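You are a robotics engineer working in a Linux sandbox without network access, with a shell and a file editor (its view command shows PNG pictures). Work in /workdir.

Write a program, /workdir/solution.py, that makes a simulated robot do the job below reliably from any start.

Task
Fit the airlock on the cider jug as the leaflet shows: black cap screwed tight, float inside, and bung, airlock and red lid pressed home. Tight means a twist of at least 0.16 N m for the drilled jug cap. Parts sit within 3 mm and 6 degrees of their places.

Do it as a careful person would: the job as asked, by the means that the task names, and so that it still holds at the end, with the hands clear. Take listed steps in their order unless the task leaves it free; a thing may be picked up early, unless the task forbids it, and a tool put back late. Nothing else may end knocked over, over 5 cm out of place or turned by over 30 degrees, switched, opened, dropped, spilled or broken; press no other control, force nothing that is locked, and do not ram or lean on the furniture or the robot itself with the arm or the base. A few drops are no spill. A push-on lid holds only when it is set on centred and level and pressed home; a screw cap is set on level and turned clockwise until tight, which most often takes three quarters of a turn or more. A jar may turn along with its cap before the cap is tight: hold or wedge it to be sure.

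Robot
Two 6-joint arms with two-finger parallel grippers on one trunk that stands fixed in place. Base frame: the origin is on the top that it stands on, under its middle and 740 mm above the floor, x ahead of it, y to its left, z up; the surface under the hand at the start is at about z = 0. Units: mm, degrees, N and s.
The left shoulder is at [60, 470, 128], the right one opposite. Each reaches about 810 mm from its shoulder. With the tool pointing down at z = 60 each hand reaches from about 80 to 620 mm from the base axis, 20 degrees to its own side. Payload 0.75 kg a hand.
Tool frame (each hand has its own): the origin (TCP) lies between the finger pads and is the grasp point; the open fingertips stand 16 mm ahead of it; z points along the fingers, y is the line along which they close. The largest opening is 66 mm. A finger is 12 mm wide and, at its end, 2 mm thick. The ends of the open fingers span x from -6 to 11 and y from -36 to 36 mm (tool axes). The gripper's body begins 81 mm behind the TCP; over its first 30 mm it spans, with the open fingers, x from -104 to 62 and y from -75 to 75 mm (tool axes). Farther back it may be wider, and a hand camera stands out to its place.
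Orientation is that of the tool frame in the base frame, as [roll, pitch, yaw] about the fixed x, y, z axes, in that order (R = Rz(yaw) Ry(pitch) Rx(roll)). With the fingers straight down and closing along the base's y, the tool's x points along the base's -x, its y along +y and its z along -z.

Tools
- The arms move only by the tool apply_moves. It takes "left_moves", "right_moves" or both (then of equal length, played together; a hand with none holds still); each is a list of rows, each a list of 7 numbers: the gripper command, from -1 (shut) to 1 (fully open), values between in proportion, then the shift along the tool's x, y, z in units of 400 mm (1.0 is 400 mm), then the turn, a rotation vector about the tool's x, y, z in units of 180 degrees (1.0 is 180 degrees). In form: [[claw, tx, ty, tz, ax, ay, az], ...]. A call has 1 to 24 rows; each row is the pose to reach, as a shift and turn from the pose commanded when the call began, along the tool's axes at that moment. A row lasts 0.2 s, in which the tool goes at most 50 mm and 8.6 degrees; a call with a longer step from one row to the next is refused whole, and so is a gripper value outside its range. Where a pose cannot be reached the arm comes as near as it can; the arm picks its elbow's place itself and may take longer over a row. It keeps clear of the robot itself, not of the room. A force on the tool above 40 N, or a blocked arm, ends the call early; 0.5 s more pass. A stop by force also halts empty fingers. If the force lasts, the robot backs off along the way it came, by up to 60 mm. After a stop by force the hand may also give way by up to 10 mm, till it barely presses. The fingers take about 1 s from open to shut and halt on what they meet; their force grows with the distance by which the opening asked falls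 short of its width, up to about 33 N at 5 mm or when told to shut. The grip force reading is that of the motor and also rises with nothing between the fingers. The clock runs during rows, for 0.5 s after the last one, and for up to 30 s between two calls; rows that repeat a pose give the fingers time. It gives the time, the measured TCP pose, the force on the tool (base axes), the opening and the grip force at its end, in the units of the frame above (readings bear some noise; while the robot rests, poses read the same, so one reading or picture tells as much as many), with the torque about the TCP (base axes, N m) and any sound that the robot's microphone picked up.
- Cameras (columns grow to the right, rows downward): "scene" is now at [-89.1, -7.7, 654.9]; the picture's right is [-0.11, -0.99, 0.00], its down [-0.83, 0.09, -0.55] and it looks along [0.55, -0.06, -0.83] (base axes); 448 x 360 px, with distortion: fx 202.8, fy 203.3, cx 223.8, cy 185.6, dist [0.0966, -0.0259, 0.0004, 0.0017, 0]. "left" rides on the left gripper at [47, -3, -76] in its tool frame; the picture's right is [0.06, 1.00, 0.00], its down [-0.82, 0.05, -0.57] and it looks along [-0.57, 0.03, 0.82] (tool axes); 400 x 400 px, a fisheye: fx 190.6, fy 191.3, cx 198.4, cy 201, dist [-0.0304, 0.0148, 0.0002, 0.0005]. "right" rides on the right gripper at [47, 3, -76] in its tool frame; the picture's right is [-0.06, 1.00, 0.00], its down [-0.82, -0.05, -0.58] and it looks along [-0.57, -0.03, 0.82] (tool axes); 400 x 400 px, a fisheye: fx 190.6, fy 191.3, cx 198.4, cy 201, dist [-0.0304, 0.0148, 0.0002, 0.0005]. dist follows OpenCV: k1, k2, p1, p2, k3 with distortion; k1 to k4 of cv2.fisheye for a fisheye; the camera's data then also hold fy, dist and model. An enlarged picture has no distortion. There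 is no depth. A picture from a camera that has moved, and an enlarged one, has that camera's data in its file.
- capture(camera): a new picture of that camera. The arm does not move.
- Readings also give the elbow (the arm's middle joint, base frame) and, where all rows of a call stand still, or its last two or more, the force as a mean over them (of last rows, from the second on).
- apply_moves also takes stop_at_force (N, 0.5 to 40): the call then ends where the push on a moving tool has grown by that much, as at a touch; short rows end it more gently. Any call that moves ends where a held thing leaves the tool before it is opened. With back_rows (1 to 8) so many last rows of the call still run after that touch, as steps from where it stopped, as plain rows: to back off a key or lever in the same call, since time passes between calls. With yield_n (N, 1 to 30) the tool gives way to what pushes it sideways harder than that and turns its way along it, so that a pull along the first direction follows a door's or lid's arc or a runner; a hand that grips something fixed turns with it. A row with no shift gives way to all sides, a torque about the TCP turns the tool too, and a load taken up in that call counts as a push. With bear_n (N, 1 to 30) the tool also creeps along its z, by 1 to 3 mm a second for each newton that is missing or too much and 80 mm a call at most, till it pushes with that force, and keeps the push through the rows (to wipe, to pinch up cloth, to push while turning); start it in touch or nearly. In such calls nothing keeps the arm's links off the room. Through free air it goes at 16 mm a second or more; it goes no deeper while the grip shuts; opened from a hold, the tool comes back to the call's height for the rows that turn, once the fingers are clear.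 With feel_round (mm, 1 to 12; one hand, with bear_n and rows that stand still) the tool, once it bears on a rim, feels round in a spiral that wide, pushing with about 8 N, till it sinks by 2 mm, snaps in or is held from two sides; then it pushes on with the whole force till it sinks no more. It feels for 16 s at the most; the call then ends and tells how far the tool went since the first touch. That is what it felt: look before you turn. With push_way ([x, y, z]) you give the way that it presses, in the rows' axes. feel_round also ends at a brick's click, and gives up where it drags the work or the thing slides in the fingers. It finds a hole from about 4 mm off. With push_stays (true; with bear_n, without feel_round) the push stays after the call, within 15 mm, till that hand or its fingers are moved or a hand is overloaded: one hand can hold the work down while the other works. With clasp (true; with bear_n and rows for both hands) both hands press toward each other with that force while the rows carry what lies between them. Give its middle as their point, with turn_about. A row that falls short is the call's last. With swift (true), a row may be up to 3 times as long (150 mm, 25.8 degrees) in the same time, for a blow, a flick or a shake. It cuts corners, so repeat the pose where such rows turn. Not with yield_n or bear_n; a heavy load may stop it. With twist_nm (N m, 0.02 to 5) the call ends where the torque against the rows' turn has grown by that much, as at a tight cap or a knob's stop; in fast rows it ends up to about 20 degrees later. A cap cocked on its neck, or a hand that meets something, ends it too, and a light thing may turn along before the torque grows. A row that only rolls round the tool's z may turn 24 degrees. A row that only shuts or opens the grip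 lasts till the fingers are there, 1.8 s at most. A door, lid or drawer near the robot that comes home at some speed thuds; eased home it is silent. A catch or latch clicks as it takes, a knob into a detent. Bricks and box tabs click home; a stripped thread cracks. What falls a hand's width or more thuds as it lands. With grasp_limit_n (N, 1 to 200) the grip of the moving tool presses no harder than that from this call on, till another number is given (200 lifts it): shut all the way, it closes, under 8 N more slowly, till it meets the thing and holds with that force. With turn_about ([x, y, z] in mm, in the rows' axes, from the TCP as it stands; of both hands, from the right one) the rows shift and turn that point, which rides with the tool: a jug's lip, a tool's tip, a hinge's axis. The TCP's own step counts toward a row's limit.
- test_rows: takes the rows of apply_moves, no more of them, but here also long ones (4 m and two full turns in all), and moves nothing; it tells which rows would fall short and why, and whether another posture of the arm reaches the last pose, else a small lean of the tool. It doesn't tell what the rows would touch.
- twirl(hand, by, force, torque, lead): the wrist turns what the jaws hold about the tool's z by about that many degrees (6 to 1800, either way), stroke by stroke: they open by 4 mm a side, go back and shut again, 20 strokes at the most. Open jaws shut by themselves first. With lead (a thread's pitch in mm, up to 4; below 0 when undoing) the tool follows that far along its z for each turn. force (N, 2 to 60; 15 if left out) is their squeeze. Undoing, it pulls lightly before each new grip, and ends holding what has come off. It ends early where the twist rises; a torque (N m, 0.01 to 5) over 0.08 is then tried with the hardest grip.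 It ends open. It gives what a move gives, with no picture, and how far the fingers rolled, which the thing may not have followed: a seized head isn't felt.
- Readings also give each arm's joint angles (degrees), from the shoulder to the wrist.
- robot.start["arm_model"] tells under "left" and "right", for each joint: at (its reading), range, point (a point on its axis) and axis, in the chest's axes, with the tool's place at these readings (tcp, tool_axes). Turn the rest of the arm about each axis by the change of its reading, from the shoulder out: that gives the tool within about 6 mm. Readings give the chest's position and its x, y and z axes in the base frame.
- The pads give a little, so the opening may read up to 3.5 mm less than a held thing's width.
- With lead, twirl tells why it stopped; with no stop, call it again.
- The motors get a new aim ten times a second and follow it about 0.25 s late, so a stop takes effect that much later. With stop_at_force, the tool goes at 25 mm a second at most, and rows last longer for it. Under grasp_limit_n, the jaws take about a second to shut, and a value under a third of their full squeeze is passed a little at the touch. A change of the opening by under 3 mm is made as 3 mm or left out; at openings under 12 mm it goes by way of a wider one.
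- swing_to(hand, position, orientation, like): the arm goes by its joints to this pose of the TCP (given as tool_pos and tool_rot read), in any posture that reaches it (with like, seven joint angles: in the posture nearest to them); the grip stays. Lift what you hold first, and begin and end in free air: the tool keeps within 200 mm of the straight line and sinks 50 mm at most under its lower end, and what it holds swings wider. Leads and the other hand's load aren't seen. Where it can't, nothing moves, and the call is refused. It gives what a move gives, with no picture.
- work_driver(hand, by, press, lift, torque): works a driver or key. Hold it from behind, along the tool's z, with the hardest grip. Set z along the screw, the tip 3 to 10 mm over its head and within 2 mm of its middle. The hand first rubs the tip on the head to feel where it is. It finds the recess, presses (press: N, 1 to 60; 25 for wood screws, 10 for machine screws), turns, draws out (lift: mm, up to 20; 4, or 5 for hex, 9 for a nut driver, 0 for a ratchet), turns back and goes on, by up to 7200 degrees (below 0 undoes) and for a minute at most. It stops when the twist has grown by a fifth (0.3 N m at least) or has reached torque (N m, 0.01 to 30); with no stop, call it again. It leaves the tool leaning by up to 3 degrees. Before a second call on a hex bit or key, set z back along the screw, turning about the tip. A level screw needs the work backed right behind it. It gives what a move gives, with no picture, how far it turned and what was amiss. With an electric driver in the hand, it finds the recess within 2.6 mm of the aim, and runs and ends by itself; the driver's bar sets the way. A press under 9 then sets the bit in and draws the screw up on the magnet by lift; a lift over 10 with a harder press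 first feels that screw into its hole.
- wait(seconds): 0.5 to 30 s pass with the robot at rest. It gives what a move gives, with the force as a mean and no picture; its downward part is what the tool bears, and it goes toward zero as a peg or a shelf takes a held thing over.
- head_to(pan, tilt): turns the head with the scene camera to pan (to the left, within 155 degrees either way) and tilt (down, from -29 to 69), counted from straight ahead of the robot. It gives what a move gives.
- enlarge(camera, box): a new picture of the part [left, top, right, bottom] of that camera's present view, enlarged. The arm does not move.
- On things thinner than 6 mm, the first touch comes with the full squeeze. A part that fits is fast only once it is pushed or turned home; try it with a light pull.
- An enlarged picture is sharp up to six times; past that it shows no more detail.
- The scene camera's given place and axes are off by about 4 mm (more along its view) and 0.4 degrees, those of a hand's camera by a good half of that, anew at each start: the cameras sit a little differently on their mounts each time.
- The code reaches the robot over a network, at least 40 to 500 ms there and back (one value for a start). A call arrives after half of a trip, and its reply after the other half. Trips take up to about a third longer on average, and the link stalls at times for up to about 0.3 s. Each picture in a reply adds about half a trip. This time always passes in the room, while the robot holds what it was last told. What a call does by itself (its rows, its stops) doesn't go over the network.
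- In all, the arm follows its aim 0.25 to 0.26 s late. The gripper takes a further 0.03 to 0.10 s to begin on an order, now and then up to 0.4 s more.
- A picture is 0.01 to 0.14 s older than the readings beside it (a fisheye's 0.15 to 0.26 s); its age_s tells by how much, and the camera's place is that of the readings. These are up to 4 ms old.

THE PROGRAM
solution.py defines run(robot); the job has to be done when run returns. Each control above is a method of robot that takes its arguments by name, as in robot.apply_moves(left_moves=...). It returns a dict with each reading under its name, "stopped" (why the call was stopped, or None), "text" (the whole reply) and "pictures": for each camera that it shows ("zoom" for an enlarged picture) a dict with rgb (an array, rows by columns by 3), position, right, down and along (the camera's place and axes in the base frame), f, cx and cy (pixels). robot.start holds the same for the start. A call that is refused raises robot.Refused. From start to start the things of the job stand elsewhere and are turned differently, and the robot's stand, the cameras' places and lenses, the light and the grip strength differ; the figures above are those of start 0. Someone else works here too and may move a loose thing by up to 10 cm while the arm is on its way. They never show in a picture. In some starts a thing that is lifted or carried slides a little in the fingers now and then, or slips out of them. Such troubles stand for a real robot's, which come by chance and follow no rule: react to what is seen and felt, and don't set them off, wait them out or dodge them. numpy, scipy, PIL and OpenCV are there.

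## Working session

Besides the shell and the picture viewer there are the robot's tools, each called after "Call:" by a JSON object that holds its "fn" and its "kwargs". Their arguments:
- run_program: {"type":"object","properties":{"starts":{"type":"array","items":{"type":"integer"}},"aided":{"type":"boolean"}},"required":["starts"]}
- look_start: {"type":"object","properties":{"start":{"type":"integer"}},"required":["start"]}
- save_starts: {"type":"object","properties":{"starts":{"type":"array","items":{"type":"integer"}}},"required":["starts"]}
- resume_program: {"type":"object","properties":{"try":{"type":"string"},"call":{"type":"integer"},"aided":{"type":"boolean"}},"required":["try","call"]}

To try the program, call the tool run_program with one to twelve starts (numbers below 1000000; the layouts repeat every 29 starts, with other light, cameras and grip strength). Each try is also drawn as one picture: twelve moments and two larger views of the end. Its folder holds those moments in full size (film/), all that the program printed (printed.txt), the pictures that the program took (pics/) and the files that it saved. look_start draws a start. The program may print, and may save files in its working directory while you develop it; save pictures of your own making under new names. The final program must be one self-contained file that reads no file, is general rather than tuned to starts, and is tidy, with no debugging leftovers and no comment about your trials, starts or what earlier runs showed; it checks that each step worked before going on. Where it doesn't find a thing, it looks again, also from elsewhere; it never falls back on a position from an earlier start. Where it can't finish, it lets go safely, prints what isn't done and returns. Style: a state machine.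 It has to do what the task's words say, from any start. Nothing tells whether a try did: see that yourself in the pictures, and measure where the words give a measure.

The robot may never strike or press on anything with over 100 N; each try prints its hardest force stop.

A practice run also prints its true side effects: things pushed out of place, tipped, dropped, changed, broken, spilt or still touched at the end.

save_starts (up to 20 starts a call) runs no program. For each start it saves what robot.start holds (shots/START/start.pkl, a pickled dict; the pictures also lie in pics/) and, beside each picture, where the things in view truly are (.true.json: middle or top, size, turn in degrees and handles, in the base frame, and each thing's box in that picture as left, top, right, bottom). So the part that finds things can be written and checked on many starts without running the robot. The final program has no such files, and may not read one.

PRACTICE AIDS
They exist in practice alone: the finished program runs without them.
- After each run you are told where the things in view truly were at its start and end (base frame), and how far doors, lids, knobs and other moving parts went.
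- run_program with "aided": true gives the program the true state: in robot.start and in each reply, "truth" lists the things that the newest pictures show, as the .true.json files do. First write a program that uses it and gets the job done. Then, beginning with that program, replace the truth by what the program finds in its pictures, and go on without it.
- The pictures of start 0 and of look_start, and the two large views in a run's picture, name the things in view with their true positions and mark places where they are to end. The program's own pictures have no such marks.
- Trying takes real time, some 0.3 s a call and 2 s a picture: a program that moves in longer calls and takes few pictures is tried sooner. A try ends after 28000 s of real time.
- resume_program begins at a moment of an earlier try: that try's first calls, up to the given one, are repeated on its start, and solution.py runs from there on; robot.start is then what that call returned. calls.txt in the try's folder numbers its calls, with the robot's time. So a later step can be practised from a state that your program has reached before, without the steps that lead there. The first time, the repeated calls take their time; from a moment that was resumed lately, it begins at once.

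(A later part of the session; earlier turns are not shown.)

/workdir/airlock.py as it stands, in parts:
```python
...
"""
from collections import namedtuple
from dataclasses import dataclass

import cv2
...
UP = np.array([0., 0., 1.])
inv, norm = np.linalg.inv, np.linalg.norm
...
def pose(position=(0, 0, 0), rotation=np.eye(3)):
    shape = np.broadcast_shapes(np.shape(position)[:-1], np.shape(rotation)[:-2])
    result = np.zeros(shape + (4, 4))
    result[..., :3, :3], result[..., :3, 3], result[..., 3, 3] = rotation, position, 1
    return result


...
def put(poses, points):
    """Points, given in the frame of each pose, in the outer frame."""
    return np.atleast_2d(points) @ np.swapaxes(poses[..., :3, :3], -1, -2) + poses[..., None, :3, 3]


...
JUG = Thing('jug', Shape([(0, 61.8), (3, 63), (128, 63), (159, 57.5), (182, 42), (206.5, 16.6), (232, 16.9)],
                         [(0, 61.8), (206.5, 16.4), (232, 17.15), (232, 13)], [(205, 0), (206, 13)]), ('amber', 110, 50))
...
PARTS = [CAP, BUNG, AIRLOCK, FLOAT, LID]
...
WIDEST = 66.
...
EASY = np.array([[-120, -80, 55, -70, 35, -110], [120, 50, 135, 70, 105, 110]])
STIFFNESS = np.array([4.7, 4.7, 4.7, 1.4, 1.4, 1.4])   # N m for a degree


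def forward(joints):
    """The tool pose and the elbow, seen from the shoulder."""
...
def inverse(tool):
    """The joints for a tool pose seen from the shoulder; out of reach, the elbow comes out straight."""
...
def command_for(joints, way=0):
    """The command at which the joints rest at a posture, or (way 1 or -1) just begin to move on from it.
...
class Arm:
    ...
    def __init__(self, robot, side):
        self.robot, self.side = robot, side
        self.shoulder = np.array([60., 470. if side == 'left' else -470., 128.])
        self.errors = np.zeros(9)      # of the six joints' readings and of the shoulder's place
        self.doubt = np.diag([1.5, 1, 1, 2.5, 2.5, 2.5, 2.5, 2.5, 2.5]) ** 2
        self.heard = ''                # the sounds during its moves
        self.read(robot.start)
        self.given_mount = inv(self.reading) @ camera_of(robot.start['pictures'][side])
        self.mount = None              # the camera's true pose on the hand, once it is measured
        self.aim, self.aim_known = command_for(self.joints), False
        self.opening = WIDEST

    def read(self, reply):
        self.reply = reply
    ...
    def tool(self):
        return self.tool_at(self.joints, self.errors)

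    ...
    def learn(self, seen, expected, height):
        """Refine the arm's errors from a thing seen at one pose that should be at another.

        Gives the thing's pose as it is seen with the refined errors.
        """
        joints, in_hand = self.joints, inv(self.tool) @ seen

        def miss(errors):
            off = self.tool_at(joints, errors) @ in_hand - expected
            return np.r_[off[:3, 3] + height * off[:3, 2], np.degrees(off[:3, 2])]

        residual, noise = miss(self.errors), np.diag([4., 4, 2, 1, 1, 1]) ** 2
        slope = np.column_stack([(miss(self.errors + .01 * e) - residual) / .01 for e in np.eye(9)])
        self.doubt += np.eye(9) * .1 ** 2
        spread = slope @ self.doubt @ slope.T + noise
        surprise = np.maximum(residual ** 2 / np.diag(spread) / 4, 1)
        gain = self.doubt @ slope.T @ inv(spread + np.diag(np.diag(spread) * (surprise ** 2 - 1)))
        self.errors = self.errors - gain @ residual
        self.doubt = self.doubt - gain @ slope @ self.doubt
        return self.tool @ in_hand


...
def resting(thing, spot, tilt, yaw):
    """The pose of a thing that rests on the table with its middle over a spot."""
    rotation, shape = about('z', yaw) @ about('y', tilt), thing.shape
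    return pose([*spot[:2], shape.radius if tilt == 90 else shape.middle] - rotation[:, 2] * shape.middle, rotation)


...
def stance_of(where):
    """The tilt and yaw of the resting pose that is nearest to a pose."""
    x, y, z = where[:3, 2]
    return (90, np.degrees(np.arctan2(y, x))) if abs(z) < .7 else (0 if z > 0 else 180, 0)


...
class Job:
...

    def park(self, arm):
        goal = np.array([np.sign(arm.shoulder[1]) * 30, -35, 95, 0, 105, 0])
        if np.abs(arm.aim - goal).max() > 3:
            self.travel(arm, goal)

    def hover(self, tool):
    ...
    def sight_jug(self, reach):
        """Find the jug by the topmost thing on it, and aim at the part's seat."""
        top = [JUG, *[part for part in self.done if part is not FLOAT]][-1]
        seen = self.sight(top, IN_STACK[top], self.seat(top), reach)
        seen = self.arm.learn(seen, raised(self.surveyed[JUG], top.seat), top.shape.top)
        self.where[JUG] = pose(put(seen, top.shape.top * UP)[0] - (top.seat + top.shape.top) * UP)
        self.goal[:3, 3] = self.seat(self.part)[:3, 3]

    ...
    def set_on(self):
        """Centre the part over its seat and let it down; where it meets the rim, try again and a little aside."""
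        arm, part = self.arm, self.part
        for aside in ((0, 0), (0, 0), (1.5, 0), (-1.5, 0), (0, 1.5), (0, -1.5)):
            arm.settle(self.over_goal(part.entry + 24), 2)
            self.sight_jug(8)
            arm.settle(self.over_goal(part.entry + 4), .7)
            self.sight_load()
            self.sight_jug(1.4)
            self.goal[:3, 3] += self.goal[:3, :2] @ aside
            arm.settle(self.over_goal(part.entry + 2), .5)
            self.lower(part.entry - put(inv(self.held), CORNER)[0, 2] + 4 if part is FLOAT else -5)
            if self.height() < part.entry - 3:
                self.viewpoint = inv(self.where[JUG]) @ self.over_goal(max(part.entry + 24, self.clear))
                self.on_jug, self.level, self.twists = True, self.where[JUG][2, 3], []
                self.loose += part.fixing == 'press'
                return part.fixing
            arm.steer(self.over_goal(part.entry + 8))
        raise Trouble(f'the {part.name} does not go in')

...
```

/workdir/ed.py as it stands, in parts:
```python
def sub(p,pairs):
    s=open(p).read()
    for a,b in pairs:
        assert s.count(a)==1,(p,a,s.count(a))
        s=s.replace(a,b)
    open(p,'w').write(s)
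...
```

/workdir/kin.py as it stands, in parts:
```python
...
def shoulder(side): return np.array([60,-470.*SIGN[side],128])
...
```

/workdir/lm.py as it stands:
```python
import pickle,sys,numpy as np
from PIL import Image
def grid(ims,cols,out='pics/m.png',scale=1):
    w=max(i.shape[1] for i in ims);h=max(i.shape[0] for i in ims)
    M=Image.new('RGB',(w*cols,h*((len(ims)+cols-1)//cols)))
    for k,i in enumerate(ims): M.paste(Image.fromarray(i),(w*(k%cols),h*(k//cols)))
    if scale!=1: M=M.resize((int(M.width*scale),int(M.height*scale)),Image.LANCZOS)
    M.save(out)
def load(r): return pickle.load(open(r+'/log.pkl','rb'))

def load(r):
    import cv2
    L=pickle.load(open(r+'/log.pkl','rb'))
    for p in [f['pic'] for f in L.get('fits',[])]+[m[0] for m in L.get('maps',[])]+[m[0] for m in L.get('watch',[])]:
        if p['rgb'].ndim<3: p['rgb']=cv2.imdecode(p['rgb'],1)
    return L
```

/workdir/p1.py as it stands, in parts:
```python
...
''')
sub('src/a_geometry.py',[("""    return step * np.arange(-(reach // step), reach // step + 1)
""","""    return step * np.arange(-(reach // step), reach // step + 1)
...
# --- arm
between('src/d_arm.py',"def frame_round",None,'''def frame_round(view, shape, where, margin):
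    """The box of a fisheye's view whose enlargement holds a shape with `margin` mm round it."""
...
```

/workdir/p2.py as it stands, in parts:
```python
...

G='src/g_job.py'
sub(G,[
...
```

View /workdir/pics/m176.png

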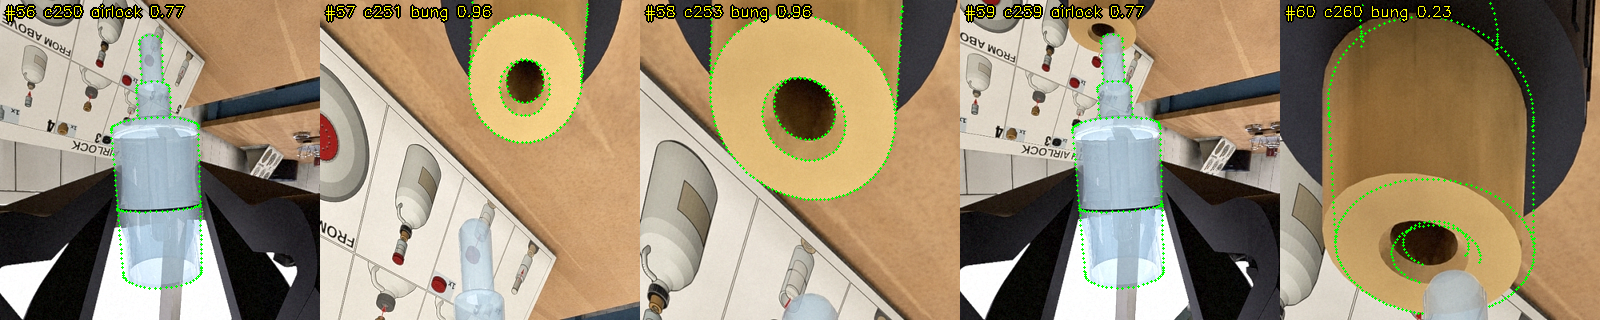

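```bash
cd /workdir && cat dv.py | head -60; python3 - <<'E'
from dv import *
L=load('runs/024_start177')
for n,name,k,rep in L['calls']:
    if 513<=n<=560 or 650<=n<=670:
        t={x['name']:x for x in rep.get('truth') or []}
        a=t.get('airlock lid');b=t.get('airlock')
        print(n,name[:5],a and a['centre'],b and b['centre'],a and {q:a[q] for q in a if q in('up','axes','tilt','rot')})
E
grep -n "fit#4[0-9]\|fit#5[0-9]\|fit#6[0-9]\|^>" runs/024_start176/log.txt | sed -n '/lock/,$p' | head -50 | cut -c1-150
```

```text
from airlock import *
from lm import load,grid as tiles
import time,pickle,sys,glob
np.set_printoptions(precision=2,suppress=True,linewidth=220)
def draw(view,items,scale=1.5,covers=(),gamma=.8):
    im=cv2.resize((255*(view.rgb/255)**gamma).astype(np.uint8),None,fx=scale,fy=scale,interpolation=cv2.INTER_CUBIC)
    for i,(shape,T) in enumerate(items):
        P,U,N=view.outline(shape,T,[*covers,*items[:i],*items[i+1:]] if not isinstance(shape,Wire) else (),6)
        for u in U: cv2.circle(im,tuple(int(k) for k in np.round((u+.5)*scale-.5)),1,[(0,255,0),(0,0,255),(255,0,255)][i%3],-1)
    return im
def label(im,t):
    cv2.putText(im,t,(4,16),0,.5,(0,0,0),3);cv2.putText(im,t,(4,16),0,.5,(255,255,0),1);return im
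NAMES={'cider jug':JUG,'drilled jug cap':CAP,'rubber bung':BUNG,'airlock':AIRLOCK,'airlock float':FLOAT,'airlock lid':LID}
def truepose(t):
    R=about('z',t['yaw'])@about('y',-t['tilt']) if t['tilt']>20 else np.eye(3)
    return pose(np.array(t['centre'])-R[:,2]*t['size'][2]/2,R)
513 enlar [459.0, 26.0, 361.0] [459.0, 28.0, 282.0] {'tilt': 0}
514 apply [460.0, 28.0, 340.0] [459.0, 28.0, 282.0] {'tilt': 0}
515 apply [461.0, 27.0, 338.0] [459.0, 28.0, 282.0] {'tilt': 1}
516 apply [461.0, 26.0, 338.0] [459.0, 28.0, 282.0] {'tilt': 1}
517 apply [460.0, 26.0, 339.0] [459.0, 28.0, 282.0] {'tilt': 0}
518 enlar [460.0, 26.0, 339.0] [459.0, 28.0, 282.0] {'tilt': 0}
519 enlar [460.0, 26.0, 339.0] [459.0, 28.0, 282.0] {'tilt': 0}
520 apply [460.0, 28.0, 339.0] [459.0, 28.0, 282.0] {'tilt': 0}
521 apply [460.0, 26.0, 336.0] [459.0, 27.0, 282.0] {'tilt': 1}
522 apply [460.0, 26.0, 338.0] [459.0, 28.0, 282.0] {'tilt': 1}
523 apply [459.0, 27.0, 338.0] [459.0, 28.0, 282.0] {'tilt': 1}
524 apply [461.0, 28.0, 337.0] [459.0, 28.0, 282.0] {'tilt': 1}
525 apply [459.0, 27.0, 336.0] [459.0, 27.0, 282.0] {'tilt': 1}
526 apply [460.0, 27.0, 336.0] [459.0, 28.0, 282.0] {'tilt': 0}
527 apply [460.0, 27.0, 336.0] [459.0, 28.0, 282.0] {'tilt': 0}
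528 apply [461.0, 27.0, 342.0] [459.0, 28.0, 282.0] {'tilt': 1}
529 apply [460.0, 27.0, 358.0] [459.0, 28.0, 282.0] {'tilt': 1}
530 enlar [460.0, 27.0, 358.0] [459.0, 28.0, 282.0] {'tilt': 1}
531 apply [461.0, 26.0, 339.0] [459.0, 28.0, 282.0] {'tilt': 1}
532 apply [461.0, 26.0, 340.0] [459.0, 28.0, 282.0] {'tilt': 1}
533 apply [460.0, 26.0, 341.0] [459.0, 28.0, 282.0] {'tilt': 1}
534 apply [460.0, 28.0, 340.0] [459.0, 28.0, 282.0] {'tilt': 1}
535 enlar [460.0, 28.0, 340.0] [459.0, 28.0, 282.0] {'tilt': 1}
536 enlar [460.0, 28.0, 340.0] [459.0, 28.0, 282.0] {'tilt': 1}
537 apply [460.0, 27.0, 339.0] [459.0, 28.0, 282.0] {'tilt': 0}
538 apply [459.0, 27.0, 342.0] [459.0, 28.0, 282.0] {'tilt': 0}
539 apply [460.0, 25.0, 336.0] [459.0, 28.0, 282.0] {'tilt': 0}
540 apply [459.0, 27.0, 335.0] [459.0, 28.0, 282.0] {'tilt': 1}
541 apply [462.0, 27.0, 337.0] [459.0, 28.0, 282.0] {'tilt': 0}
542 apply [459.0, 28.0, 335.0] [459.0, 28.0, 282.0] {'tilt': 1}
543 apply [459.0, 26.0, 342.0] [459.0, 28.0, 282.0] {'tilt': 0}
544 apply [460.0, 26.0, 343.0] [459.0, 28.0, 282.0] {'tilt': 1}
545 apply [461.0, 27.0, 339.0] [459.0, 28.0, 282.0] {'tilt': 1}
546 apply [462.0, 27.0, 336.0] [459.0, 28.0, 282.0] {'tilt': 0}
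547 apply [460.0, 27.0, 336.0] [459.0, 28.0, 282.0] {'tilt': 1}
548 apply [460.0, 28.0, 336.0] [459.0, 28.0, 282.0] {'tilt': 0}
549 apply [462.0, 27.0, 341.0] [459.0, 28.0, 282.0] {'tilt': 1}
550 apply [460.0, 26.0, 358.0] [459.0, 28.0, 282.0] {'tilt': 1}
551 apply [459.0, 26.0, 358.0] [459.0, 28.0, 282.0] {'tilt': 1}
552 apply [459.0, 26.0, 361.0] [459.0, 28.0, 282.0] {'tilt': 0}
553 enlar [459.0, 26.0, 361.0] [459.0, 28.0, 282.0] {'tilt': 0}
554 apply [460.0, 27.0, 340.0] [459.0, 28.0, 282.0] {'tilt': 0}
555 apply [460.0, 27.0, 340.0] [459.0, 28.0, 282.0] {'tilt': 0}
556 enlar [460.0, 27.0, 340.0] [459.0, 28.0, 282.0] {'tilt': 0}
557 enlar [460.0, 27.0, 340.0] [459.0, 28.0, 282.0] {'tilt': 0}
558 apply [461.0, 25.0, 338.0] [459.0, 28.0, 282.0] {'tilt': 0}
559 apply [462.0, 25.0, 336.0] [459.0, 28.0, 282.0] {'tilt': 0}
560 apply [462.0, 26.0, 336.0] [459.0, 28.0, 282.0] {'tilt': 0}
650 enlar [460.0, 28.0, 342.0] [459.0, 28.0, 282.0] {'tilt': 4}
651 enlar [460.0, 28.0, 342.0] [459.0, 28.0, 282.0] {'tilt': 4}
652 apply [459.0, 26.0, 336.0] [459.0, 28.0, 282.0] {'tilt': 1}
653 apply [460.0, 26.0, 337.0] [459.0, 28.0, 282.0] {'tilt': 1}
654 apply [460.0, 28.0, 337.0] [459.0, 28.0, 282.0] {'tilt': 1}
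655 apply [458.0, 28.0, 344.0] [459.0, 28.0, 282.0] {'tilt': 1}
656 apply [458.0, 28.0, 345.0] [459.0, 28.0, 282.0] {'tilt': 2}
657 apply [460.0, 26.0, 335.0] [459.0, 27.0, 282.0] {'tilt': 2}
658 apply [459.0, 27.0, 339.0] [459.0, 28.0, 282.0] {'tilt': 2}
659 apply [460.0, 29.0, 337.0] [459.0, 28.0, 282.0] {'tilt': 2}
660 apply [460.0, 29.0, 337.0] [459.0, 28.0, 282.0] {'tilt': 2}
661 apply [460.0, 27.0, 333.0] [459.0, 28.0, 282.0] {'tilt': 2}
662 apply [460.0, 27.0, 330.0] [459.0, 28.0, 282.0] {'tilt': 3}
663 apply [459.0, 28.0, 328.0] [459.0, 28.0, 282.0] {'tilt': 2}
664 apply [459.0, 28.0, 328.0] [459.0, 28.0, 282.0] {'tilt': 2}
665 apply [460.0, 27.0, 328.0] [459.0, 28.0, 282.0] {'tilt': 2}
666 apply [459.0, 28.0, 328.0] [459.0, 28.0, 282.0] {'tilt': 2}
667 apply [459.0, 27.0, 327.0] [459.0, 27.0, 282.0] {'tilt': 0}
668 apply [459.0, 27.0, 327.0] [459.0, 27.0, 282.0] {'tilt': 0}
669 apply [459.0, 27.0, 326.0] [459.0, 28.0, 282.0] {'tilt': 0}
670 apply [459.0, 28.0, 326.0] [459.0, 28.0, 282.0] {'tilt': 0}
94:> plan      lock l c223 t267 gap 47.1 F [-1.6  0.2 -4.6] q [-70.  -3.  91.   2.  52.   1.]
95:> pick      lock r c223 t267 gap 66.0 F [3.3 1.1 5.1] q [-29. -35.  95.  -0. 105.   0.]
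96:   fit#45 c227 airlock q=0.93 shift [ 1.8  3.8 10.1] tilt [-4.  -6.3 -4.4]
97:   fit#46 c227 airlock q=0.54 shift [6.1 0.8 9.6] tilt [3.  4.6 1. ]
98:   fit#47 c227 airlock q=0.45 shift [ 9.   2.1 -6.9] tilt [-4.4 -4.9 -1.5]
99:   fit#48 c227 airlock q=0.46 shift [ 0.9 -0.8  8.7] tilt [ 4.1 -2.7 -3.1]
100:   fit#49 c227 airlock q=0.54 shift [  4.3   1.8 -24.9] tilt [ 0.1 -3.7  0.1]
101:   fit#50 c227 airlock q=0.91 shift [1.8 3.9 9.6] tilt [ 6.2  7.4 -3. ]
102:   fit#51 c227 airlock q=0.92 shift [ 1.9  3.8 10.2] tilt [-3.  -4.2 -5.2]
103:   fit#52 c227 airlock q=0.91 shift [ 0.  -0.   0.1] tilt [-0.   0.  -0.3]
104:   fit#53 c227 airlock q=0.51 shift [ 4.2 -3.  -0.7] tilt [ 0.4  1.  -3.7]
105:   fit#54 c230 airlock q=0.92 shift [ 0.3  0.6 -0.1] tilt [-0.2 -0.2  0.1]
106:   fit#55 c238 airlock q=0.90 shift [-0.3 -0.4 -0.5] tilt [-0.  -0.   0.3]
107:> carry     lock r c238 t291 gap 34.1 F [ 0.1  0.6 -5.1] q [38. 40. 63. 33. 81. 65.] off [ 124.8  -56.9 -152.7]
113:   fit#56 c250 airlock q=0.77 shift [0.1 0.  0.3] tilt [ 1.4  1.1 -0. ]
114:   fit#57 c251 bung q=0.96 shift [-11.1   7.4  -0.2] tilt [ 4.7 -4.3 -0.4]
115:> set_on    lock r c251 t301 gap 34.1 F [2.8 9.1 4.2] q [ 80.   2.  86. -38.  44.  48.] off [13.  -6.2 46. ]
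116:   fit#58 c253 bung q=0.96 shift [-1.4  0.1 -1.4] tilt [ 4.4 -3.8 -0.3]
117:   fit#59 c259 airlock q=0.77 shift [-0.1 -0.1 -0.1] tilt [ 0.1  0.3 -0. ]
118:   fit#60 c260 bung q=0.23 shift [ 0.1 -0.8  0.3] tilt [ 2.3 -0.9 -0.1]
120:> back_off  lock r c260 t308 gap 34.1 F [ 0.2 -0.1 -5.3] q [ 82.   0.  94. -46.  39.  59.] off [-2.5 -1.1 23.3]
121:> survey    lock r c262 t312 gap 34.1 F [-1.4 -9.1 -7.1] q [ 82.   1.  81. -37.  47.  47.] off [-1.8  0.1 85.2]
126:> plan      lock r c270 t318 gap 34.1 F [4.1 0.6 5.1] q [-29. -34.  95.  -0. 105.   1.] off [ -43.1 -582.2   89.4]
127:> carry     lock r c270 t318 gap 34.1 F [4.1 0.6 5.1] q [-29. -34.  95.  -0. 105.   1.] off [ -43.1 -582.2   89.4]
128:   fit#61 c272 airlock q=0.77 shift [0.1 0.1 0.1] tilt [-0.1 -0.2 -0. ]
129:   fit#62 c273 bung q=0.91 shift [-18.4   1.9   0.8] tilt [ 3.2 -2.9 -0.2]
130:> set_on    lock r c273 t326 gap 34.1 F [-0.4 -6.5 -2. ] q [ 79.   0.  89. -40.  40.  50.] off [19.5 -3.3 47.8]
131:   fit#63 c275 bung q=0.97 shift [-0.2 -1.1 -1.9] tilt [ 3.7 -3.1 -0.2]
132:   fit#64 c278 airlock q=0.72 shift [-0.2 -0.2 -0.1] tilt [ 0.3  0.4 -0. ]
133:   fit#65 c279 bung q=0.86 shift [ 0.3 -0.1  0.2] tilt [ 3.4 -3.  -0.2]
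134:> press     lock r c292 t345 gap 34.1 F [-1.2 -3.9  7.5] q [ 81.   0.  97. -50.  35.  64.] off [ 1.  -0.1  7.7]
136:> inspect   lock r c300 t355 gap 56.4 F [-0.3 -0.3 -4.9] q [ 81.   1.  88. -39.  44.  52.]
137:   fit#66 c302 airlock q=0.86 shift [0.3 1.1 1.4] tilt [ 2.8 -2.8 -0.1]
139:> plan      loat r c302 t356 gap 56.4 F [ 0.7  0.7 -4.7] q [ 81.   0.  86. -39.  43.  50.]
140:> pick      loat r c302 t356 gap 56.4 F [ 0.7  0.7 -4.7] q [ 81.   0.  86. -39.  43.  50.]
143:   fit#67 c308 float q=0.86 shift [-0.9 -0.2  2.6] tilt [-2.8 -1.9 -0.1]
144:   fit#68 c308 float q=0.45 shift [ 2.9 -2.9  5.4] tilt [ 5.1  6.  -3.2]
145:   fit#69 c308 float q=0.43 shift [ 1.8 -1.4  8.7] tilt [-2.3 -6.3 -4.7]
154:> carry     loat r c315 t372 gap 22.9 F [ 1.1 -1.2 -5.2] q [ 46.  -2. 129. -48.  48. 103.] off [ 153.8 -328.4 -176.6]
157:> set_on    loat r c318 t378 gap 22.9 F [-0.7 -0.1  0.2] q [71. 12. 49.  2. 78.  2.] off [ 1.7 -4.9 79.9]
161:> let_in    loat r c345 t404 gap 22.9 F [-0.8 -2.3  0.3] q [71. 10. 62.  3. 69.  3.] off [ 0.3  0.5 25.6]
162:> inspect   loat r c347 t406 gap 44.0 F [ -3.7 -10.6  -9.2] q [71. 12. 53.  3. 76.  3.]
166:> plan       lid r c350 t407 gap 44.0 F [ -4.5 -10.   -9.3] q [71. 13. 49.  3. 79.  2.]
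167:> pick       lid r c350 t407 gap 44.0 F [ -4.5 -10.   -9.3] q [71. 13. 49.  3. 79.  2.]
182:> carry      lid r c367 t428 gap 40.6 F [-0.3 -0.1 -4.3] q [  30.   20.  102.   50.   65. -109.] off [ 107.7 -165.6 -227.9]
187:> set_on     lid r c374 t436 gap 40.6 F [ -3.4 -10.6  -9. ] q [70. 10. 57.  4. 73.  3.] off [ 3.  -5.2 40.4]
191:> press      lid r c393 t454 gap 40.6 F [-1.3 -0.9  4.7] q [70.  7. 68.  4. 64.  3.] off [-0.5 -0.2  1.2]
193:> inspect    lid r c398 t460 gap 61.7 F [-4.3 -9.4 -8.6] q [70.  9. 61.  4. 71.  3.]
196:> plan       lid r c400 t461 gap 61.7 F [-2.3 -5.9 -6.5] q [70.  9. 59.  4. 72.  3.]
197:> finish     lid r c400 t461 gap 61.7 F [-2.3 -5.9 -6.5] q [70.  9. 59.  4. 72.  3.]
```

```bash
cd /workdir && cat > q2.py <<'E'
import glob,re,collections,sys
import numpy as np
S=collections.defaultdict(list)
for f in [g for p in sys.argv[1:] for g in sorted(glob.glob(f'runs/{p}*/log.txt'))]:
    st=None;k=0
    for l in open(f):
        if l.startswith('>'): st=l.split()[1];part=l.split()[2];k=0
        m=re.match(r'   fit#\d+ c\d+ (.*) q=([\d.]+) shift \[(.*?)\] tilt \[(.*?)\]',l)
        if m:
            top={'cap':'neck','bung':'black cap','lock':'bung','loat':'airlock','lid':'airlock'}[part]
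            if st in('carry','set_on') and m[1]==top and float(m[2])>.5 and k<3:
                S[(st,k if st=='set_on' else 0,part)].append((np.linalg.norm(np.array(m[4].split(),float)),np.linalg.norm(np.array(m[3].split(),float)),f[5:17]))
            k+=1
for k in sorted(S):
    a=np.array([s[:2] for s in S[k]]);print(k,len(a),'tilt',np.percentile(a[:,0],[50,80,90,100]).round(1),'shift',np.percentile(a[:,1],[50,90,100]).round(1),[s[2] for s in S[k] if s[0]>2.5 and k[0]=='set_on'])
E
python3 q2.py 017 018 019 020 021 022 023 024; ls runs/024_start176; ls runs/024_start176/pics | head; ls runs/024_start176/pics | wc -l; ls runs | tr '\n' ' '
```

```text
('carry', 0, 'bung') 42 tilt [0.5 0.7 0.9 1.3] shift [ 2.4  6.2 10.8] []
('carry', 0, 'cap') 48 tilt [0.7 1.4 2.1 3.4] shift [ 6.3 11.1 13.1] []
('carry', 0, 'lid') 40 tilt [0.3 0.4 0.4 0.9] shift [3.  6.1 8.4] []
('carry', 0, 'loat') 40 tilt [0.3 0.4 0.7 2.5] shift [2.9 6.7 9.8] []
('carry', 0, 'lock') 41 tilt [0.6 2.1 3.1 6.4] shift [ 6.7 18.4 27. ] []
('set_on', 0, 'bung') 26 tilt [0.4 0.6 0.7 0.7] shift [0.4 1.  2. ] []
('set_on', 0, 'cap') 28 tilt [0.6 0.9 1.2 1.9] shift [0.5 1.  1.4] []
('set_on', 0, 'lid') 26 tilt [0.2 0.4 0.4 0.8] shift [0.5 0.7 1.1] []
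('set_on', 0, 'loat') 24 tilt [0.3 0.6 0.8 1.7] shift [0.5 1.1 2.1] []
('set_on', 0, 'lock') 25 tilt [1.  1.7 2.4 5.8] shift [0.6 1.8 2.2] ['023_start172', '024_start176', '024_start176']
('set_on', 1, 'bung') 18 tilt [0.5 0.9 0.9 1.7] shift [1.1 2.  3.2] []
('set_on', 1, 'cap') 20 tilt [1.2 1.6 1.7 2.8] shift [1.1 7.3 8.8] ['019_start150']
('set_on', 1, 'lid') 15 tilt [0.4 0.5 0.6 1.2] shift [1.2 2.1 5.1] []
('set_on', 1, 'loat') 16 tilt [0.3 0.5 0.7 0.8] shift [1.8 3.2 5.8] []
('set_on', 1, 'lock') 12 tilt [0.4 0.5 0.6 1.6] shift [1.7 2.6 4. ] []
('set_on', 2, 'bung') 25 tilt [0.3 0.5 0.6 1.8] shift [0.4 0.8 1.3] []
('set_on', 2, 'cap') 26 tilt [0.5 0.8 0.8 0.9] shift [0.7 1.4 1.9] []
('set_on', 2, 'lid') 25 tilt [0.5 0.7 1.  1.3] shift [0.5 0.8 1.1] []
('set_on', 2, 'loat') 24 tilt [0.3 0.5 0.9 1.3] shift [0.5 0.9 1.1] []
('set_on', 2, 'lock') 22 tilt [0.7 1.2 1.5 4.5] shift [0.5 1.2 1.8] ['024_start176']
calls.txt
film
film.png
log.pkl
log.txt
pics
printed.txt
solution.py
000_left.json
000_left.png
000_right.json
000_right.png
000_scene.json
000_scene.png
007_zoom.json
007_zoom.png
008_zoom.json
008_zoom.png
202
004_start5 005_start5 006_start5 007_start1 008_start0 008_start1 008_start18 008_start5 008_start7 008_start8 009_start1 009_start25 010_start0 010_start7 011_start8 012_start1 012_start25 012_start3 012_start8 013_start1 013_start25 013_start3 013_start8 014_start25 015_start116 015_start117 015_start118 015_start119 015_start120 015_start121 015_start122 015_start123 015_start124 015_start125 015_start126 015_start127 016_start128 016_start129 016_start130 016_start131 016_start132 016_start133 016_start134 016_start135 016_start136 017_start137 017_start138 017_start139 017_start140 017_start141 017_start142 017_start143 017_start144 018_start1 018_start15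 018_start25 018_start3 018_start4 018_start7 019_start1 019_start145 019_start147 019_start150 019_start151 019_start153 019_start154 019_start155 019_start156 019_start157 019_start158 019_start25 020_start0 021_start151 021_start153 021_start155 021_start158 022_start159 022_start161 022_start162 022_start164 022_start165 022_start166 023_start167 023_start168 023_start169 023_start171 023_start172 023_start173 024_start174 024_start175 024_start176 024_start177 024_start178 024_start179 024_start180 024_start181 024_start182 024_start183 024_start184 024_start185 
```

```bash
cd /workdir && cat > q3.py <<'E'
from dv import *
import re
SEQ=[]
tn={'black cap':'drilled jug cap','bung':'rubber bung','airlock':'airlock','float':'airlock float','red lid':'airlock lid','neck':'cider jug'}
TH={p.name:p for p in PARTS};TH['neck']=JUG
for r in sorted(sum([glob.glob(f'runs/{p}*') for p in('019','021','022','023','024')],[])):
    try: L=load(r)
    except Exception as e: print(r,e);continue
    st={};k=0
    for l in open(r+'/log.txt'):
        if l.startswith('>'): s=l.split();cur=(s[1],s[2],s[3]);k=0
        m=re.match(r'   fit#(\d+) ',l)
        if m: st[int(m[1])]=cur
    calls={n:(name,k,rep) for n,name,k,rep in L['calls']}
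    by={}
    for i,f in enumerate(L['fits']):
        s,part,side=st[i]
        top={'cap':'neck','bung':'black cap','lock':'bung','loat':'airlock','lid':'airlock'}[part]
        own={'cap':'black cap','bung':'bung','lock':'airlock','loat':'float','lid':'red lid'}[part]
        ok=(s in('carry','set_on') and f['name']==top) or (s=='pick' and f['name']==own and f['squash']==1 and f['truth'][tn[own]]['centre'][2]<25)
        if ok and f['q']>.5 and (f['n'] not in by or f['q']>by[f['n']][0]['q']): by[f['n']]=(f,s,part)
    seq={'left':[],'right':[]};mount={}
    for n,(f,s,part) in sorted(by.items()):
        side=calls[n][1]['camera'];m=n
        while side+'_tool_pos' not in calls[m][2]: m-=1
        rep=calls[m][2]
        reading=pose(rep[side+'_tool_pos'],Rotation.from_euler('xyz',rep[side+'_tool_rot'],degrees=True).as_matrix())
        sh=np.array([60.,470. if side=='left' else -470.,128.])
        if side not in mount: mount[side]=inv(reading)@f['camera']
        th=TH[f['name']];t=f['truth'][tn[f['name']]]
        seq[side].append(dict(q=inverse(pose(-sh)@reading),sh=sh,hand=mount[side]@inv(f['camera'])@f['T'],thing=th.name,state=s,part=part,centre=np.array(t['centre']),run=r[5:],n=n))
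    SEQ+=[v for v in seq.values() if v]
pickle.dump(SEQ,open('seq.pkl','wb'));print(len(SEQ),sum(map(len,SEQ)))
E
time python3 q3.py
cat > q4.py <<'E'
from dv import *
import collections
SEQ=pickle.load(open('seq.pkl','rb'));TH={p.name:p for p in [JUG,*PARTS]}
def trial(base,per,show=False):
    R=collections.defaultdict(list);rnd=np.random.default_rng(0)
    for seq in SEQ:
        e=np.zeros(9);P=np.diag([1.5,1,1,2.5,2.5,2.5,2.5,2.5,2.5])**2;last=None;off={};prev=None;k=0
        for o in seq:
            th=TH[o['thing']];tool=lambda e:pose(o['sh']+e[6:])@forward(o['q']+e[:6])[0]
            seen=tool(e)@o['hand'];key='jug' if o['state']!='pick' else th.name
            d=off.setdefault(key,rnd.normal(size=3)*[3,3,0])
            if o['state']=='pick': ex=resting(th,o['centre']+d,*stance_of(seen));h=th.shape.middle
            else: ex=pose([*(o['centre']+d)[:2],th.seat]);h=th.shape.top
            def miss(e):
                f=tool(e)@o['hand']-ex
                return np.r_[f[:3,3]+h*f[:3,2],np.degrees(f[:3,2])]
            r=miss(e);N=np.diag([4.,4,2,1,1,1])**2
            k=k+1 if prev==(o['state']=='pick',o['part']) else 0;prev=(o['state']=='pick',o['part'])
            pos=put(seen,h*UP)[0]
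            if last is not None and k<3: R[('pick' if o['state']=='pick' else 'jug',k)].append((norm(r[3:]),norm(pos-lastpos) if k else norm(r[:3]),abs(r[2])))
            J=np.column_stack([(miss(e+.01*u)-r)/.01 for u in np.eye(9)])
            dq=np.zeros(6) if last is None else np.abs(o['q']-last);last=o['q']
            P=P+np.diag(base**2+per(dq)**2)
            S=J@P@J.T+N;su=np.maximum(r**2/np.diag(S)/4,1)
            K=P@J.T@inv(S+np.diag(np.diag(S)*(su**2-1)));e=e-K@r;P=P-K@J@P
            lastpos=put(tool(e)@o['hand'],h*UP)[0]
    for k in sorted(R):
        a=np.array(R[k]);print('  ',k,len(a),'tilt',np.percentile(a[:,0],[50,90,98,100]).round(2),'pos',np.percentile(a[:,1],[50,90,98,100]).round(2),'z',np.percentile(a[:,2],[50,90,98,100]).round(2))
for name,base,per in [('now',.1,lambda d:np.zeros(9)),('each .01',.1,lambda d:np.r_[.01*d,0,0,0]),('wrist norm .005',.1,lambda d:np.r_[0,0,0,[.005*norm(d)]*3,0,0,0]),('wrist norm .01',.1,lambda d:np.r_[0,0,0,[.01*norm(d)]*3,0,0,0]),('wrist norm .02',.1,lambda d:np.r_[0,0,0,[.02*norm(d)]*3,0,0,0]),('all norm .005',.1,lambda d:np.full(9,.005*norm(d))),('all norm .01',.1,lambda d:np.full(9,.01*norm(d))),('base .3',.3,lambda d:np.zeros(9))]:
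    print(name);trial(base,per)
E
python3 q4.py
```

```text
runs/019_start1 [Errno 2] No such file or directory: 'runs/019_start1/log.pkl'
runs/019_start145 [Errno 2] No such file or directory: 'runs/019_start145/log.pkl'
runs/019_start147 [Errno 2] No such file or directory: 'runs/019_start147/log.pkl'
runs/019_start150 [Errno 2] No such file or directory: 'runs/019_start150/log.pkl'
runs/019_start151 [Errno 2] No such file or directory: 'runs/019_start151/log.pkl'
runs/019_start153 [Errno 2] No such file or directory: 'runs/019_start153/log.pkl'
runs/019_start154 [Errno 2] No such file or directory: 'runs/019_start154/log.pkl'
runs/019_start155 [Errno 2] No such file or directory: 'runs/019_start155/log.pkl'
runs/019_start156 [Errno 2] No such file or directory: 'runs/019_start156/log.pkl'
runs/019_start157 [Errno 2] No such file or directory: 'runs/019_start157/log.pkl'
runs/019_start158 [Errno 2] No such file or directory: 'runs/019_start158/log.pkl'
runs/019_start25 [Errno 2] No such file or directory: 'runs/019_start25/log.pkl'
51 887
now
   ('jug', 0) 121 tilt [0.56 2.01 2.99 6.84] pos [ 3.96 10.74 17.85 30.94] z [ 0.92  3.32  7.06 17.02]
   ('jug', 1) 121 tilt [0.43 1.34 1.94 6.17] pos [0.76 1.49 2.1  2.35] z [0.5  1.21 1.9  8.06]
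   ('jug', 2) 120 tilt [0.45 1.2  1.6  4.62] pos [0.59 1.39 1.94 2.31] z [0.39 1.13 1.75 2.2 ]
   ('pick', 0) 83 tilt [0.76 1.48 3.16 3.56] pos [ 5.43  8.05 11.57 58.23] z [1.29 3.1  3.95 4.39]
   ('pick', 1) 133 tilt [0.56 1.3  2.29 4.15] pos [ 0.96  2.01  3.75 98.62] z [0.45 1.27 1.79 2.65]
   ('pick', 2) 44 tilt [0.78 1.58 4.27 4.33] pos [ 13.98  71.67 191.94 261.23] z [0.71 1.93 3.78 4.19]
each .01
   ('jug', 0) 121 tilt [0.64 2.   2.84 6.84] pos [ 4.98 10.74 17.48 30.93] z [ 1.2   4.13  7.05 17.01]
   ('jug', 1) 121 tilt [0.37 1.02 1.66 5.91] pos [0.77 1.49 2.1  2.33] z [0.44 0.92 1.53 5.13]
   ('jug', 2) 120 tilt [0.38 1.01 1.32 4.18] pos [0.54 1.34 1.87 2.23] z [0.35 1.01 1.66 1.91]
   ('pick', 0) 83 tilt [0.82 1.52 3.01 3.54] pos [ 5.68  9.09 12.19 58.06] z [1.66 3.51 4.19 5.02]
   ('pick', 1) 133 tilt [0.54 1.17 1.99 4.02] pos [ 0.96  2.04  3.67 98.62] z [0.49 1.16 1.85 2.65]
   ('pick', 2) 44 tilt [0.69 1.56 3.77 4.1 ] pos [ 13.89  71.61 191.94 261.23] z [0.71 2.48 3.78 4.19]
wrist norm .005
   ('jug', 0) 121 tilt [0.62 2.   2.84 6.84] pos [ 4.45 10.74 17.62 30.93] z [ 1.22  4.23  7.06 17.02]
   ('jug', 1) 121 tilt [0.4  1.05 1.48 5.75] pos [0.76 1.42 2.09 2.3 ] z [0.49 1.09 1.87 7.57]
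   ('jug', 2) 120 tilt [0.38 1.02 1.26 3.94] pos [0.57 1.35 1.84 2.22] z [0.39 1.17 1.76 2.08]
   ('pick', 0) 83 tilt [0.78 1.44 2.83 3.54] pos [ 5.46  9.19 12.   57.41] z [1.33 3.11 3.81 4.82]
   ('pick', 1) 133 tilt [0.51 1.19 1.82 3.99] pos [ 1.01  2.02  3.69 98.62] z [0.48 1.15 1.85 2.65]
   ('pick', 2) 44 tilt [0.76 1.63 3.88 3.98] pos [ 13.84  71.62 191.94 261.23] z [0.68 2.48 3.78 4.19]
wrist norm .01
   ('jug', 0) 121 tilt [0.89 2.04 2.84 6.84] pos [ 5.22 10.94 17.45 30.91] z [ 1.34  4.77  7.16 17.03]
   ('jug', 1) 121 tilt [0.36 0.9  1.31 4.79] pos [0.77 1.35 1.94 2.3 ] z [0.44 1.13 1.83 6.29]
   ('jug', 2) 120 tilt [0.33 0.95 1.33 2.19] pos [0.55 1.33 1.84 2.16] z [0.38 1.2  1.78 2.  ]
   ('pick', 0) 83 tilt [0.88 1.62 2.75 3.54] pos [ 5.38  9.75 13.45 56.34] z [1.45 3.1  4.06 4.69]
   ('pick', 1) 133 tilt [0.48 1.19 1.78 3.84] pos [ 1.03  2.    3.64 98.62] z [0.45 1.21 2.23 2.73]
   ('pick', 2) 44 tilt [0.73 1.67 3.55 3.71] pos [ 13.7   71.57 191.94 261.24] z [0.64 2.79 3.82 4.19]
wrist norm .02
   ('jug', 0) 121 tilt [1.06 2.31 3.05 6.83] pos [ 5.93 11.21 17.36 30.83] z [ 1.7   4.93  8.83 17.04]
   ('jug', 1) 121 tilt [0.37 0.84 1.3  1.7 ] pos [0.79 1.35 1.9  2.29] z [0.43 1.04 1.81 2.27]
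   ('jug', 2) 120 tilt [0.29 0.91 1.2  1.75] pos [0.56 1.31 1.84 2.18] z [0.37 1.22 1.72 2.05]
   ('pick', 0) 83 tilt [0.92 2.05 2.82 3.54] pos [ 5.93 10.6  15.55 55.39] z [1.48 3.22 4.59 4.98]
   ('pick', 1) 133 tilt [0.49 1.17 1.78 3.69] pos [ 1.07  2.1   3.58 98.62] z [0.45 1.21 2.36 2.85]
   ('pick', 2) 44 tilt [0.73 1.99 3.43 3.48] pos [ 13.53  71.54 191.95 261.29] z [0.62 3.14 4.29 4.93]
all norm .005
   ('jug', 0) 121 tilt [0.63 2.   2.84 6.84] pos [ 5.64 10.74 17.63 30.93] z [ 1.56  4.62  7.42 17.02]
   ('jug', 1) 121 tilt [0.38 0.99 1.51 5.98] pos [0.77 1.48 2.08 2.34] z [0.38 0.96 1.41 2.16]
   ('jug', 2) 120 tilt [0.33 0.98 1.24 4.28] pos [0.54 1.33 1.89 2.21] z [0.33 0.92 1.64 1.92]
   ('pick', 0) 83 tilt [0.77 1.57 2.95 3.54] pos [ 5.75 10.11 13.58 57.3 ] z [1.49 4.2  5.2  6.45]
   ('pick', 1) 133 tilt [0.51 1.18 1.88 3.87] pos [ 0.97  2.03  3.58 98.62] z [0.46 1.07 1.46 2.65]
   ('pick', 2) 44 tilt [0.74 1.56 3.72 4.08] pos [ 13.85  71.61 191.94 261.23] z [0.68 2.62 3.78 4.19]
all norm .01
   ('jug', 0) 121 tilt [0.72 2.14 2.86 6.83] pos [ 6.36 11.7  17.57 30.91] z [ 1.63  5.22  8.63 17.01]
   ('jug', 1) 121 tilt [0.3  0.92 1.24 4.31] pos [0.77 1.48 1.86 2.27] z [0.34 1.   1.37 1.96]
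   ('jug', 2) 120 tilt [0.25 0.91 1.18 1.89] pos [0.54 1.27 2.   2.15] z [0.35 0.94 1.67 1.86]
   ('pick', 0) 83 tilt [0.82 1.61 2.84 3.54] pos [ 6.2  11.07 14.31 56.27] z [1.69 4.4  6.01 6.98]
   ('pick', 1) 133 tilt [0.48 1.19 1.82 3.7 ] pos [ 0.98  2.04  3.52 98.62] z [0.45 1.1  1.68 2.65]
   ('pick', 2) 44 tilt [0.66 1.57 3.61 3.8 ] pos [ 13.83  71.57 191.94 261.24] z [0.72 3.13 3.77 4.2 ]
base .3
   ('jug', 0) 121 tilt [0.57 2.   2.85 6.83] pos [ 5.04 10.69 17.94 30.89] z [ 1.46  4.02  6.74 16.89]
   ('jug', 1) 121 tilt [0.4  1.1  1.69 6.1 ] pos [0.76 1.51 2.1  2.35] z [0.41 0.92 1.55 3.99]
   ('jug', 2) 120 tilt [0.37 0.99 1.31 4.45] pos [0.56 1.34 1.91 2.26] z [0.3  0.87 1.57 1.82]
   ('pick', 0) 83 tilt [0.79 1.5  2.86 3.56] pos [ 5.63  9.48 12.84 57.31] z [1.45 3.49 4.92 5.07]
   ('pick', 1) 133 tilt [0.55 1.27 1.79 3.94] pos [ 0.97  2.06  3.68 98.62] z [0.4  1.12 1.62 2.66]
   ('pick', 2) 44 tilt [0.69 1.57 4.01 4.01] pos [ 13.98  71.63 192.   261.47] z [0.75 2.07 3.71 4.24]
real	0m12.077s
user	0m11.354s
sys	0m0.641s
```

```bash
cd /workdir && sed -i '/^for name,base,per in/,$d' q4.py && cat >> q4.py <<'E'
for name,base,per in [('mix a',.1,lambda d:np.array([.5,.5,.5,1.5,1.5,1.5,1,1,1])/100*norm(d)),('mix b',.1,lambda d:np.array([.3,.3,.3,2,2,2,2,2,2])/100*norm(d)),('prior x .006',.1,lambda d:np.array([1.5,1,1,2.5,2.5,2.5,2.5,2.5,2.5])*.006*norm(d)),('prior x .004',.1,lambda d:np.array([1.5,1,1,2.5,2.5,2.5,2.5,2.5,2.5])*.004*norm(d))]:
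    print(name);trial(base,per)
E
python3 q4.py; ls src; cat ed.py
```

```text
mix a
   ('jug', 0) 121 tilt [0.84 2.14 3.01 6.83] pos [ 6.24 11.21 17.33 30.88] z [ 1.69  5.35  7.91 17.03]
   ('jug', 1) 121 tilt [0.29 0.85 1.29 3.33] pos [0.79 1.38 1.84 2.31] z [0.4  0.96 1.3  1.66]
   ('jug', 2) 120 tilt [0.24 0.88 1.18 1.91] pos [0.56 1.29 1.87 2.13] z [0.33 1.   1.7  1.87]
   ('pick', 0) 83 tilt [0.97 1.59 2.85 3.54] pos [ 5.92  9.98 13.64 55.73] z [1.36 3.97 5.08 6.21]
   ('pick', 1) 133 tilt [0.49 1.17 1.81 3.55] pos [ 1.03  2.11  3.55 98.62] z [0.45 1.12 1.55 2.65]
   ('pick', 2) 44 tilt [0.62 1.59 3.5  3.67] pos [ 13.66  71.57 191.95 261.26] z [0.67 3.58 4.23 4.47]
mix b
   ('jug', 0) 121 tilt [0.9  2.24 3.12 6.83] pos [ 6.03 11.89 17.02 30.83] z [ 1.55  4.96  8.28 17.03]
   ('jug', 1) 121 tilt [0.28 0.79 1.24 1.68] pos [0.78 1.37 1.85 2.28] z [0.38 0.98 1.44 1.54]
   ('jug', 2) 120 tilt [0.23 0.87 1.17 1.88] pos [0.56 1.29 1.87 2.15] z [0.33 1.02 1.71 1.87]
   ('pick', 0) 83 tilt [0.99 1.84 2.96 3.59] pos [ 5.7  10.5  13.5  55.57] z [1.27 3.57 4.71 5.12]
   ('pick', 1) 133 tilt [0.47 1.16 1.8  3.47] pos [ 1.05  2.13  3.68 98.62] z [0.45 1.12 1.65 2.65]
   ('pick', 2) 44 tilt [0.59 1.61 3.43 3.55] pos [ 13.61  71.62 191.95 261.29] z [0.67 3.59 4.36 4.43]
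prior x .006
   ('jug', 0) 121 tilt [0.76 2.1  3.13 6.83] pos [ 6.34 11.93 17.31 30.88] z [ 1.65  5.04  8.03 17.02]
   ('jug', 1) 121 tilt [0.27 0.83 1.24 3.21] pos [0.78 1.39 1.83 2.28] z [0.39 0.95 1.25 1.63]
   ('jug', 2) 120 tilt [0.23 0.86 1.17 1.92] pos [0.55 1.28 1.97 2.12] z [0.34 1.   1.69 1.87]
   ('pick', 0) 83 tilt [0.96 1.57 2.84 3.54] pos [ 5.92 10.45 14.16 55.75] z [1.38 4.01 5.47 6.25]
   ('pick', 1) 133 tilt [0.48 1.19 1.82 3.58] pos [ 1.01  2.11  3.51 98.62] z [0.45 1.11 1.51 2.65]
   ('pick', 2) 44 tilt [0.59 1.56 3.51 3.59] pos [ 13.74  71.6  191.95 261.26] z [0.68 3.58 4.25 4.26]
prior x .004
   ('jug', 0) 121 tilt [0.73 2.07 2.84 6.84] pos [ 5.95 11.21 17.39 30.91] z [ 1.49  4.96  7.34 17.02]
   ('jug', 1) 121 tilt [0.3  0.93 1.28 5.07] pos [0.78 1.37 2.01 2.29] z [0.41 0.98 1.5  1.83]
   ('jug', 2) 120 tilt [0.28 0.94 1.24 2.43] pos [0.56 1.31 1.86 2.14] z [0.32 0.99 1.67 1.89]
   ('pick', 0) 83 tilt [0.86 1.51 2.84 3.54] pos [ 5.83 10.32 13.71 56.35] z [1.39 3.79 4.91 5.89]
   ('pick', 1) 133 tilt [0.47 1.18 1.81 3.69] pos [ 0.98  2.02  3.53 98.62] z [0.44 1.06 1.5  2.65]
   ('pick', 2) 44 tilt [0.66 1.56 3.59 3.78] pos [ 13.77  71.61 191.94 261.24] z [0.68 3.17 3.86 4.19]
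a_geometry.py
b_shapes.py
c_vision.py
d_arm.py
e_room.py
f_survey.py
g_job.py
def sub(p,pairs):
    s=open(p).read()
    for a,b in pairs:
        assert s.count(a)==1,(p,a,s.count(a))
        s=s.replace(a,b)
    open(p,'w').write(s)
def between(p,a,b,new):
    s=open(p).read();i=s.index(a);j=s.index(b,i) if b else len(s)
    open(p,'w').write(s[:i]+new+s[j:])
```

```bash
cd /workdir && cp -r src src_v5 && python3 - <<'E'
from ed import *
sub('src/a_geometry.py',[("from collections import namedtuple\n","from collections import namedtuple\nfrom contextlib import suppress\n")])
sub('src/d_arm.py',[
("STIFFNESS = np.array([4.7, 4.7, 4.7, 1.4, 1.4, 1.4])   # N m for a degree\n",
 "STIFFNESS = np.array([4.7, 4.7, 4.7, 1.4, 1.4, 1.4])   # N m for a degree\nDRIFT = np.array([.003] * 3 + [.02] * 6)               # how far an arm's errors may change for each degree of posture\n"),
("        self.aim, self.aim_known = command_for(self.joints), False\n        self.opening = WIDEST\n",
 "        self.aim, self.aim_known = command_for(self.joints), False\n        self.learnt_at = None          # the posture in which the errors were last refined\n        self.opening = WIDEST\n"),
("        self.doubt += np.eye(9) * .1 ** 2\n",
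 "        moved = 0 if self.learnt_at is None else norm(joints - self.learnt_at)\n        self.doubt, self.learnt_at = self.doubt + np.diag(.1 ** 2 + (DRIFT * moved) ** 2), joints\n"),
])
sub('src/g_job.py',[
("""    def park(self, arm):
        goal = np.array([np.sign(arm.shoulder[1]) * 30, -35, 95, 0, 105, 0])
""","""    def park(self, arm):
        \"\"\"Take an arm out of the head's view: an empty hand goes far aside, a part stays well over the table.\"\"\"
        outward = -10 if self.held is not None and arm is self.arm else 30
        goal = np.array([np.sign(arm.shoulder[1]) * outward, -35, 95, 0, 105, 0])
"""),
("""            self.sight_jug(1.4)
""","""            with suppress(Trouble):      # from so near, the part may hide too much; then the last sighting stands
                self.sight_jug(1.4)
"""),
])
E
./build.sh && python3 -c "
import airlock as a, numpy as np
for p in (30,0,-10): print(a.forward(np.array([p,-35,95,0,105,0.]))[0][:3,3]+[60,470,128])"; cat exp_drop.py
```

```text
[223.32100146 564.29342416 365.22725537]
[248.58684832 470.         365.22725537]
[245.72179034 437.25223746 365.22725537]
import sys; sys.path.insert(0,'/workdir')
from dev import *
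def run(robot):
    job=Job(Spy(robot));SPY[0]=job.robot
    instrument(job)
    rnd=np.random.default_rng(int(abs(robot.start['left_tool_pos'][0])*10)+SEED)
    dropped=set();state=[None]
    _carry=Job.carry;_play=Arm.play
    def carry(s):
        state[0]='carry'
        try: return _carry(s)
        finally: state[0]=None
    def play(a,postures):
        if state[0]=='carry' and a is job.arm and job.part not in dropped and job.held is not None:
            dropped.add(job.part)
            k=int(rnd.uniform(0,DEPTH)*len(postures))
            if k: _play(a,postures[:k])
            a.opening=job.wide;_play(a,[a.aim]);a.opening=0;_play(a,[a.aim])
            LOG(f'   DROPPED {job.part.name} from {a.tool[:3,3].round()}',True)
            postures=postures[k:]
        return _play(a,postures)
    Job.carry=carry;Arm.play=play
    try: job.run()
    finally: save(job)
SEED=1;DEPTH=.8
```

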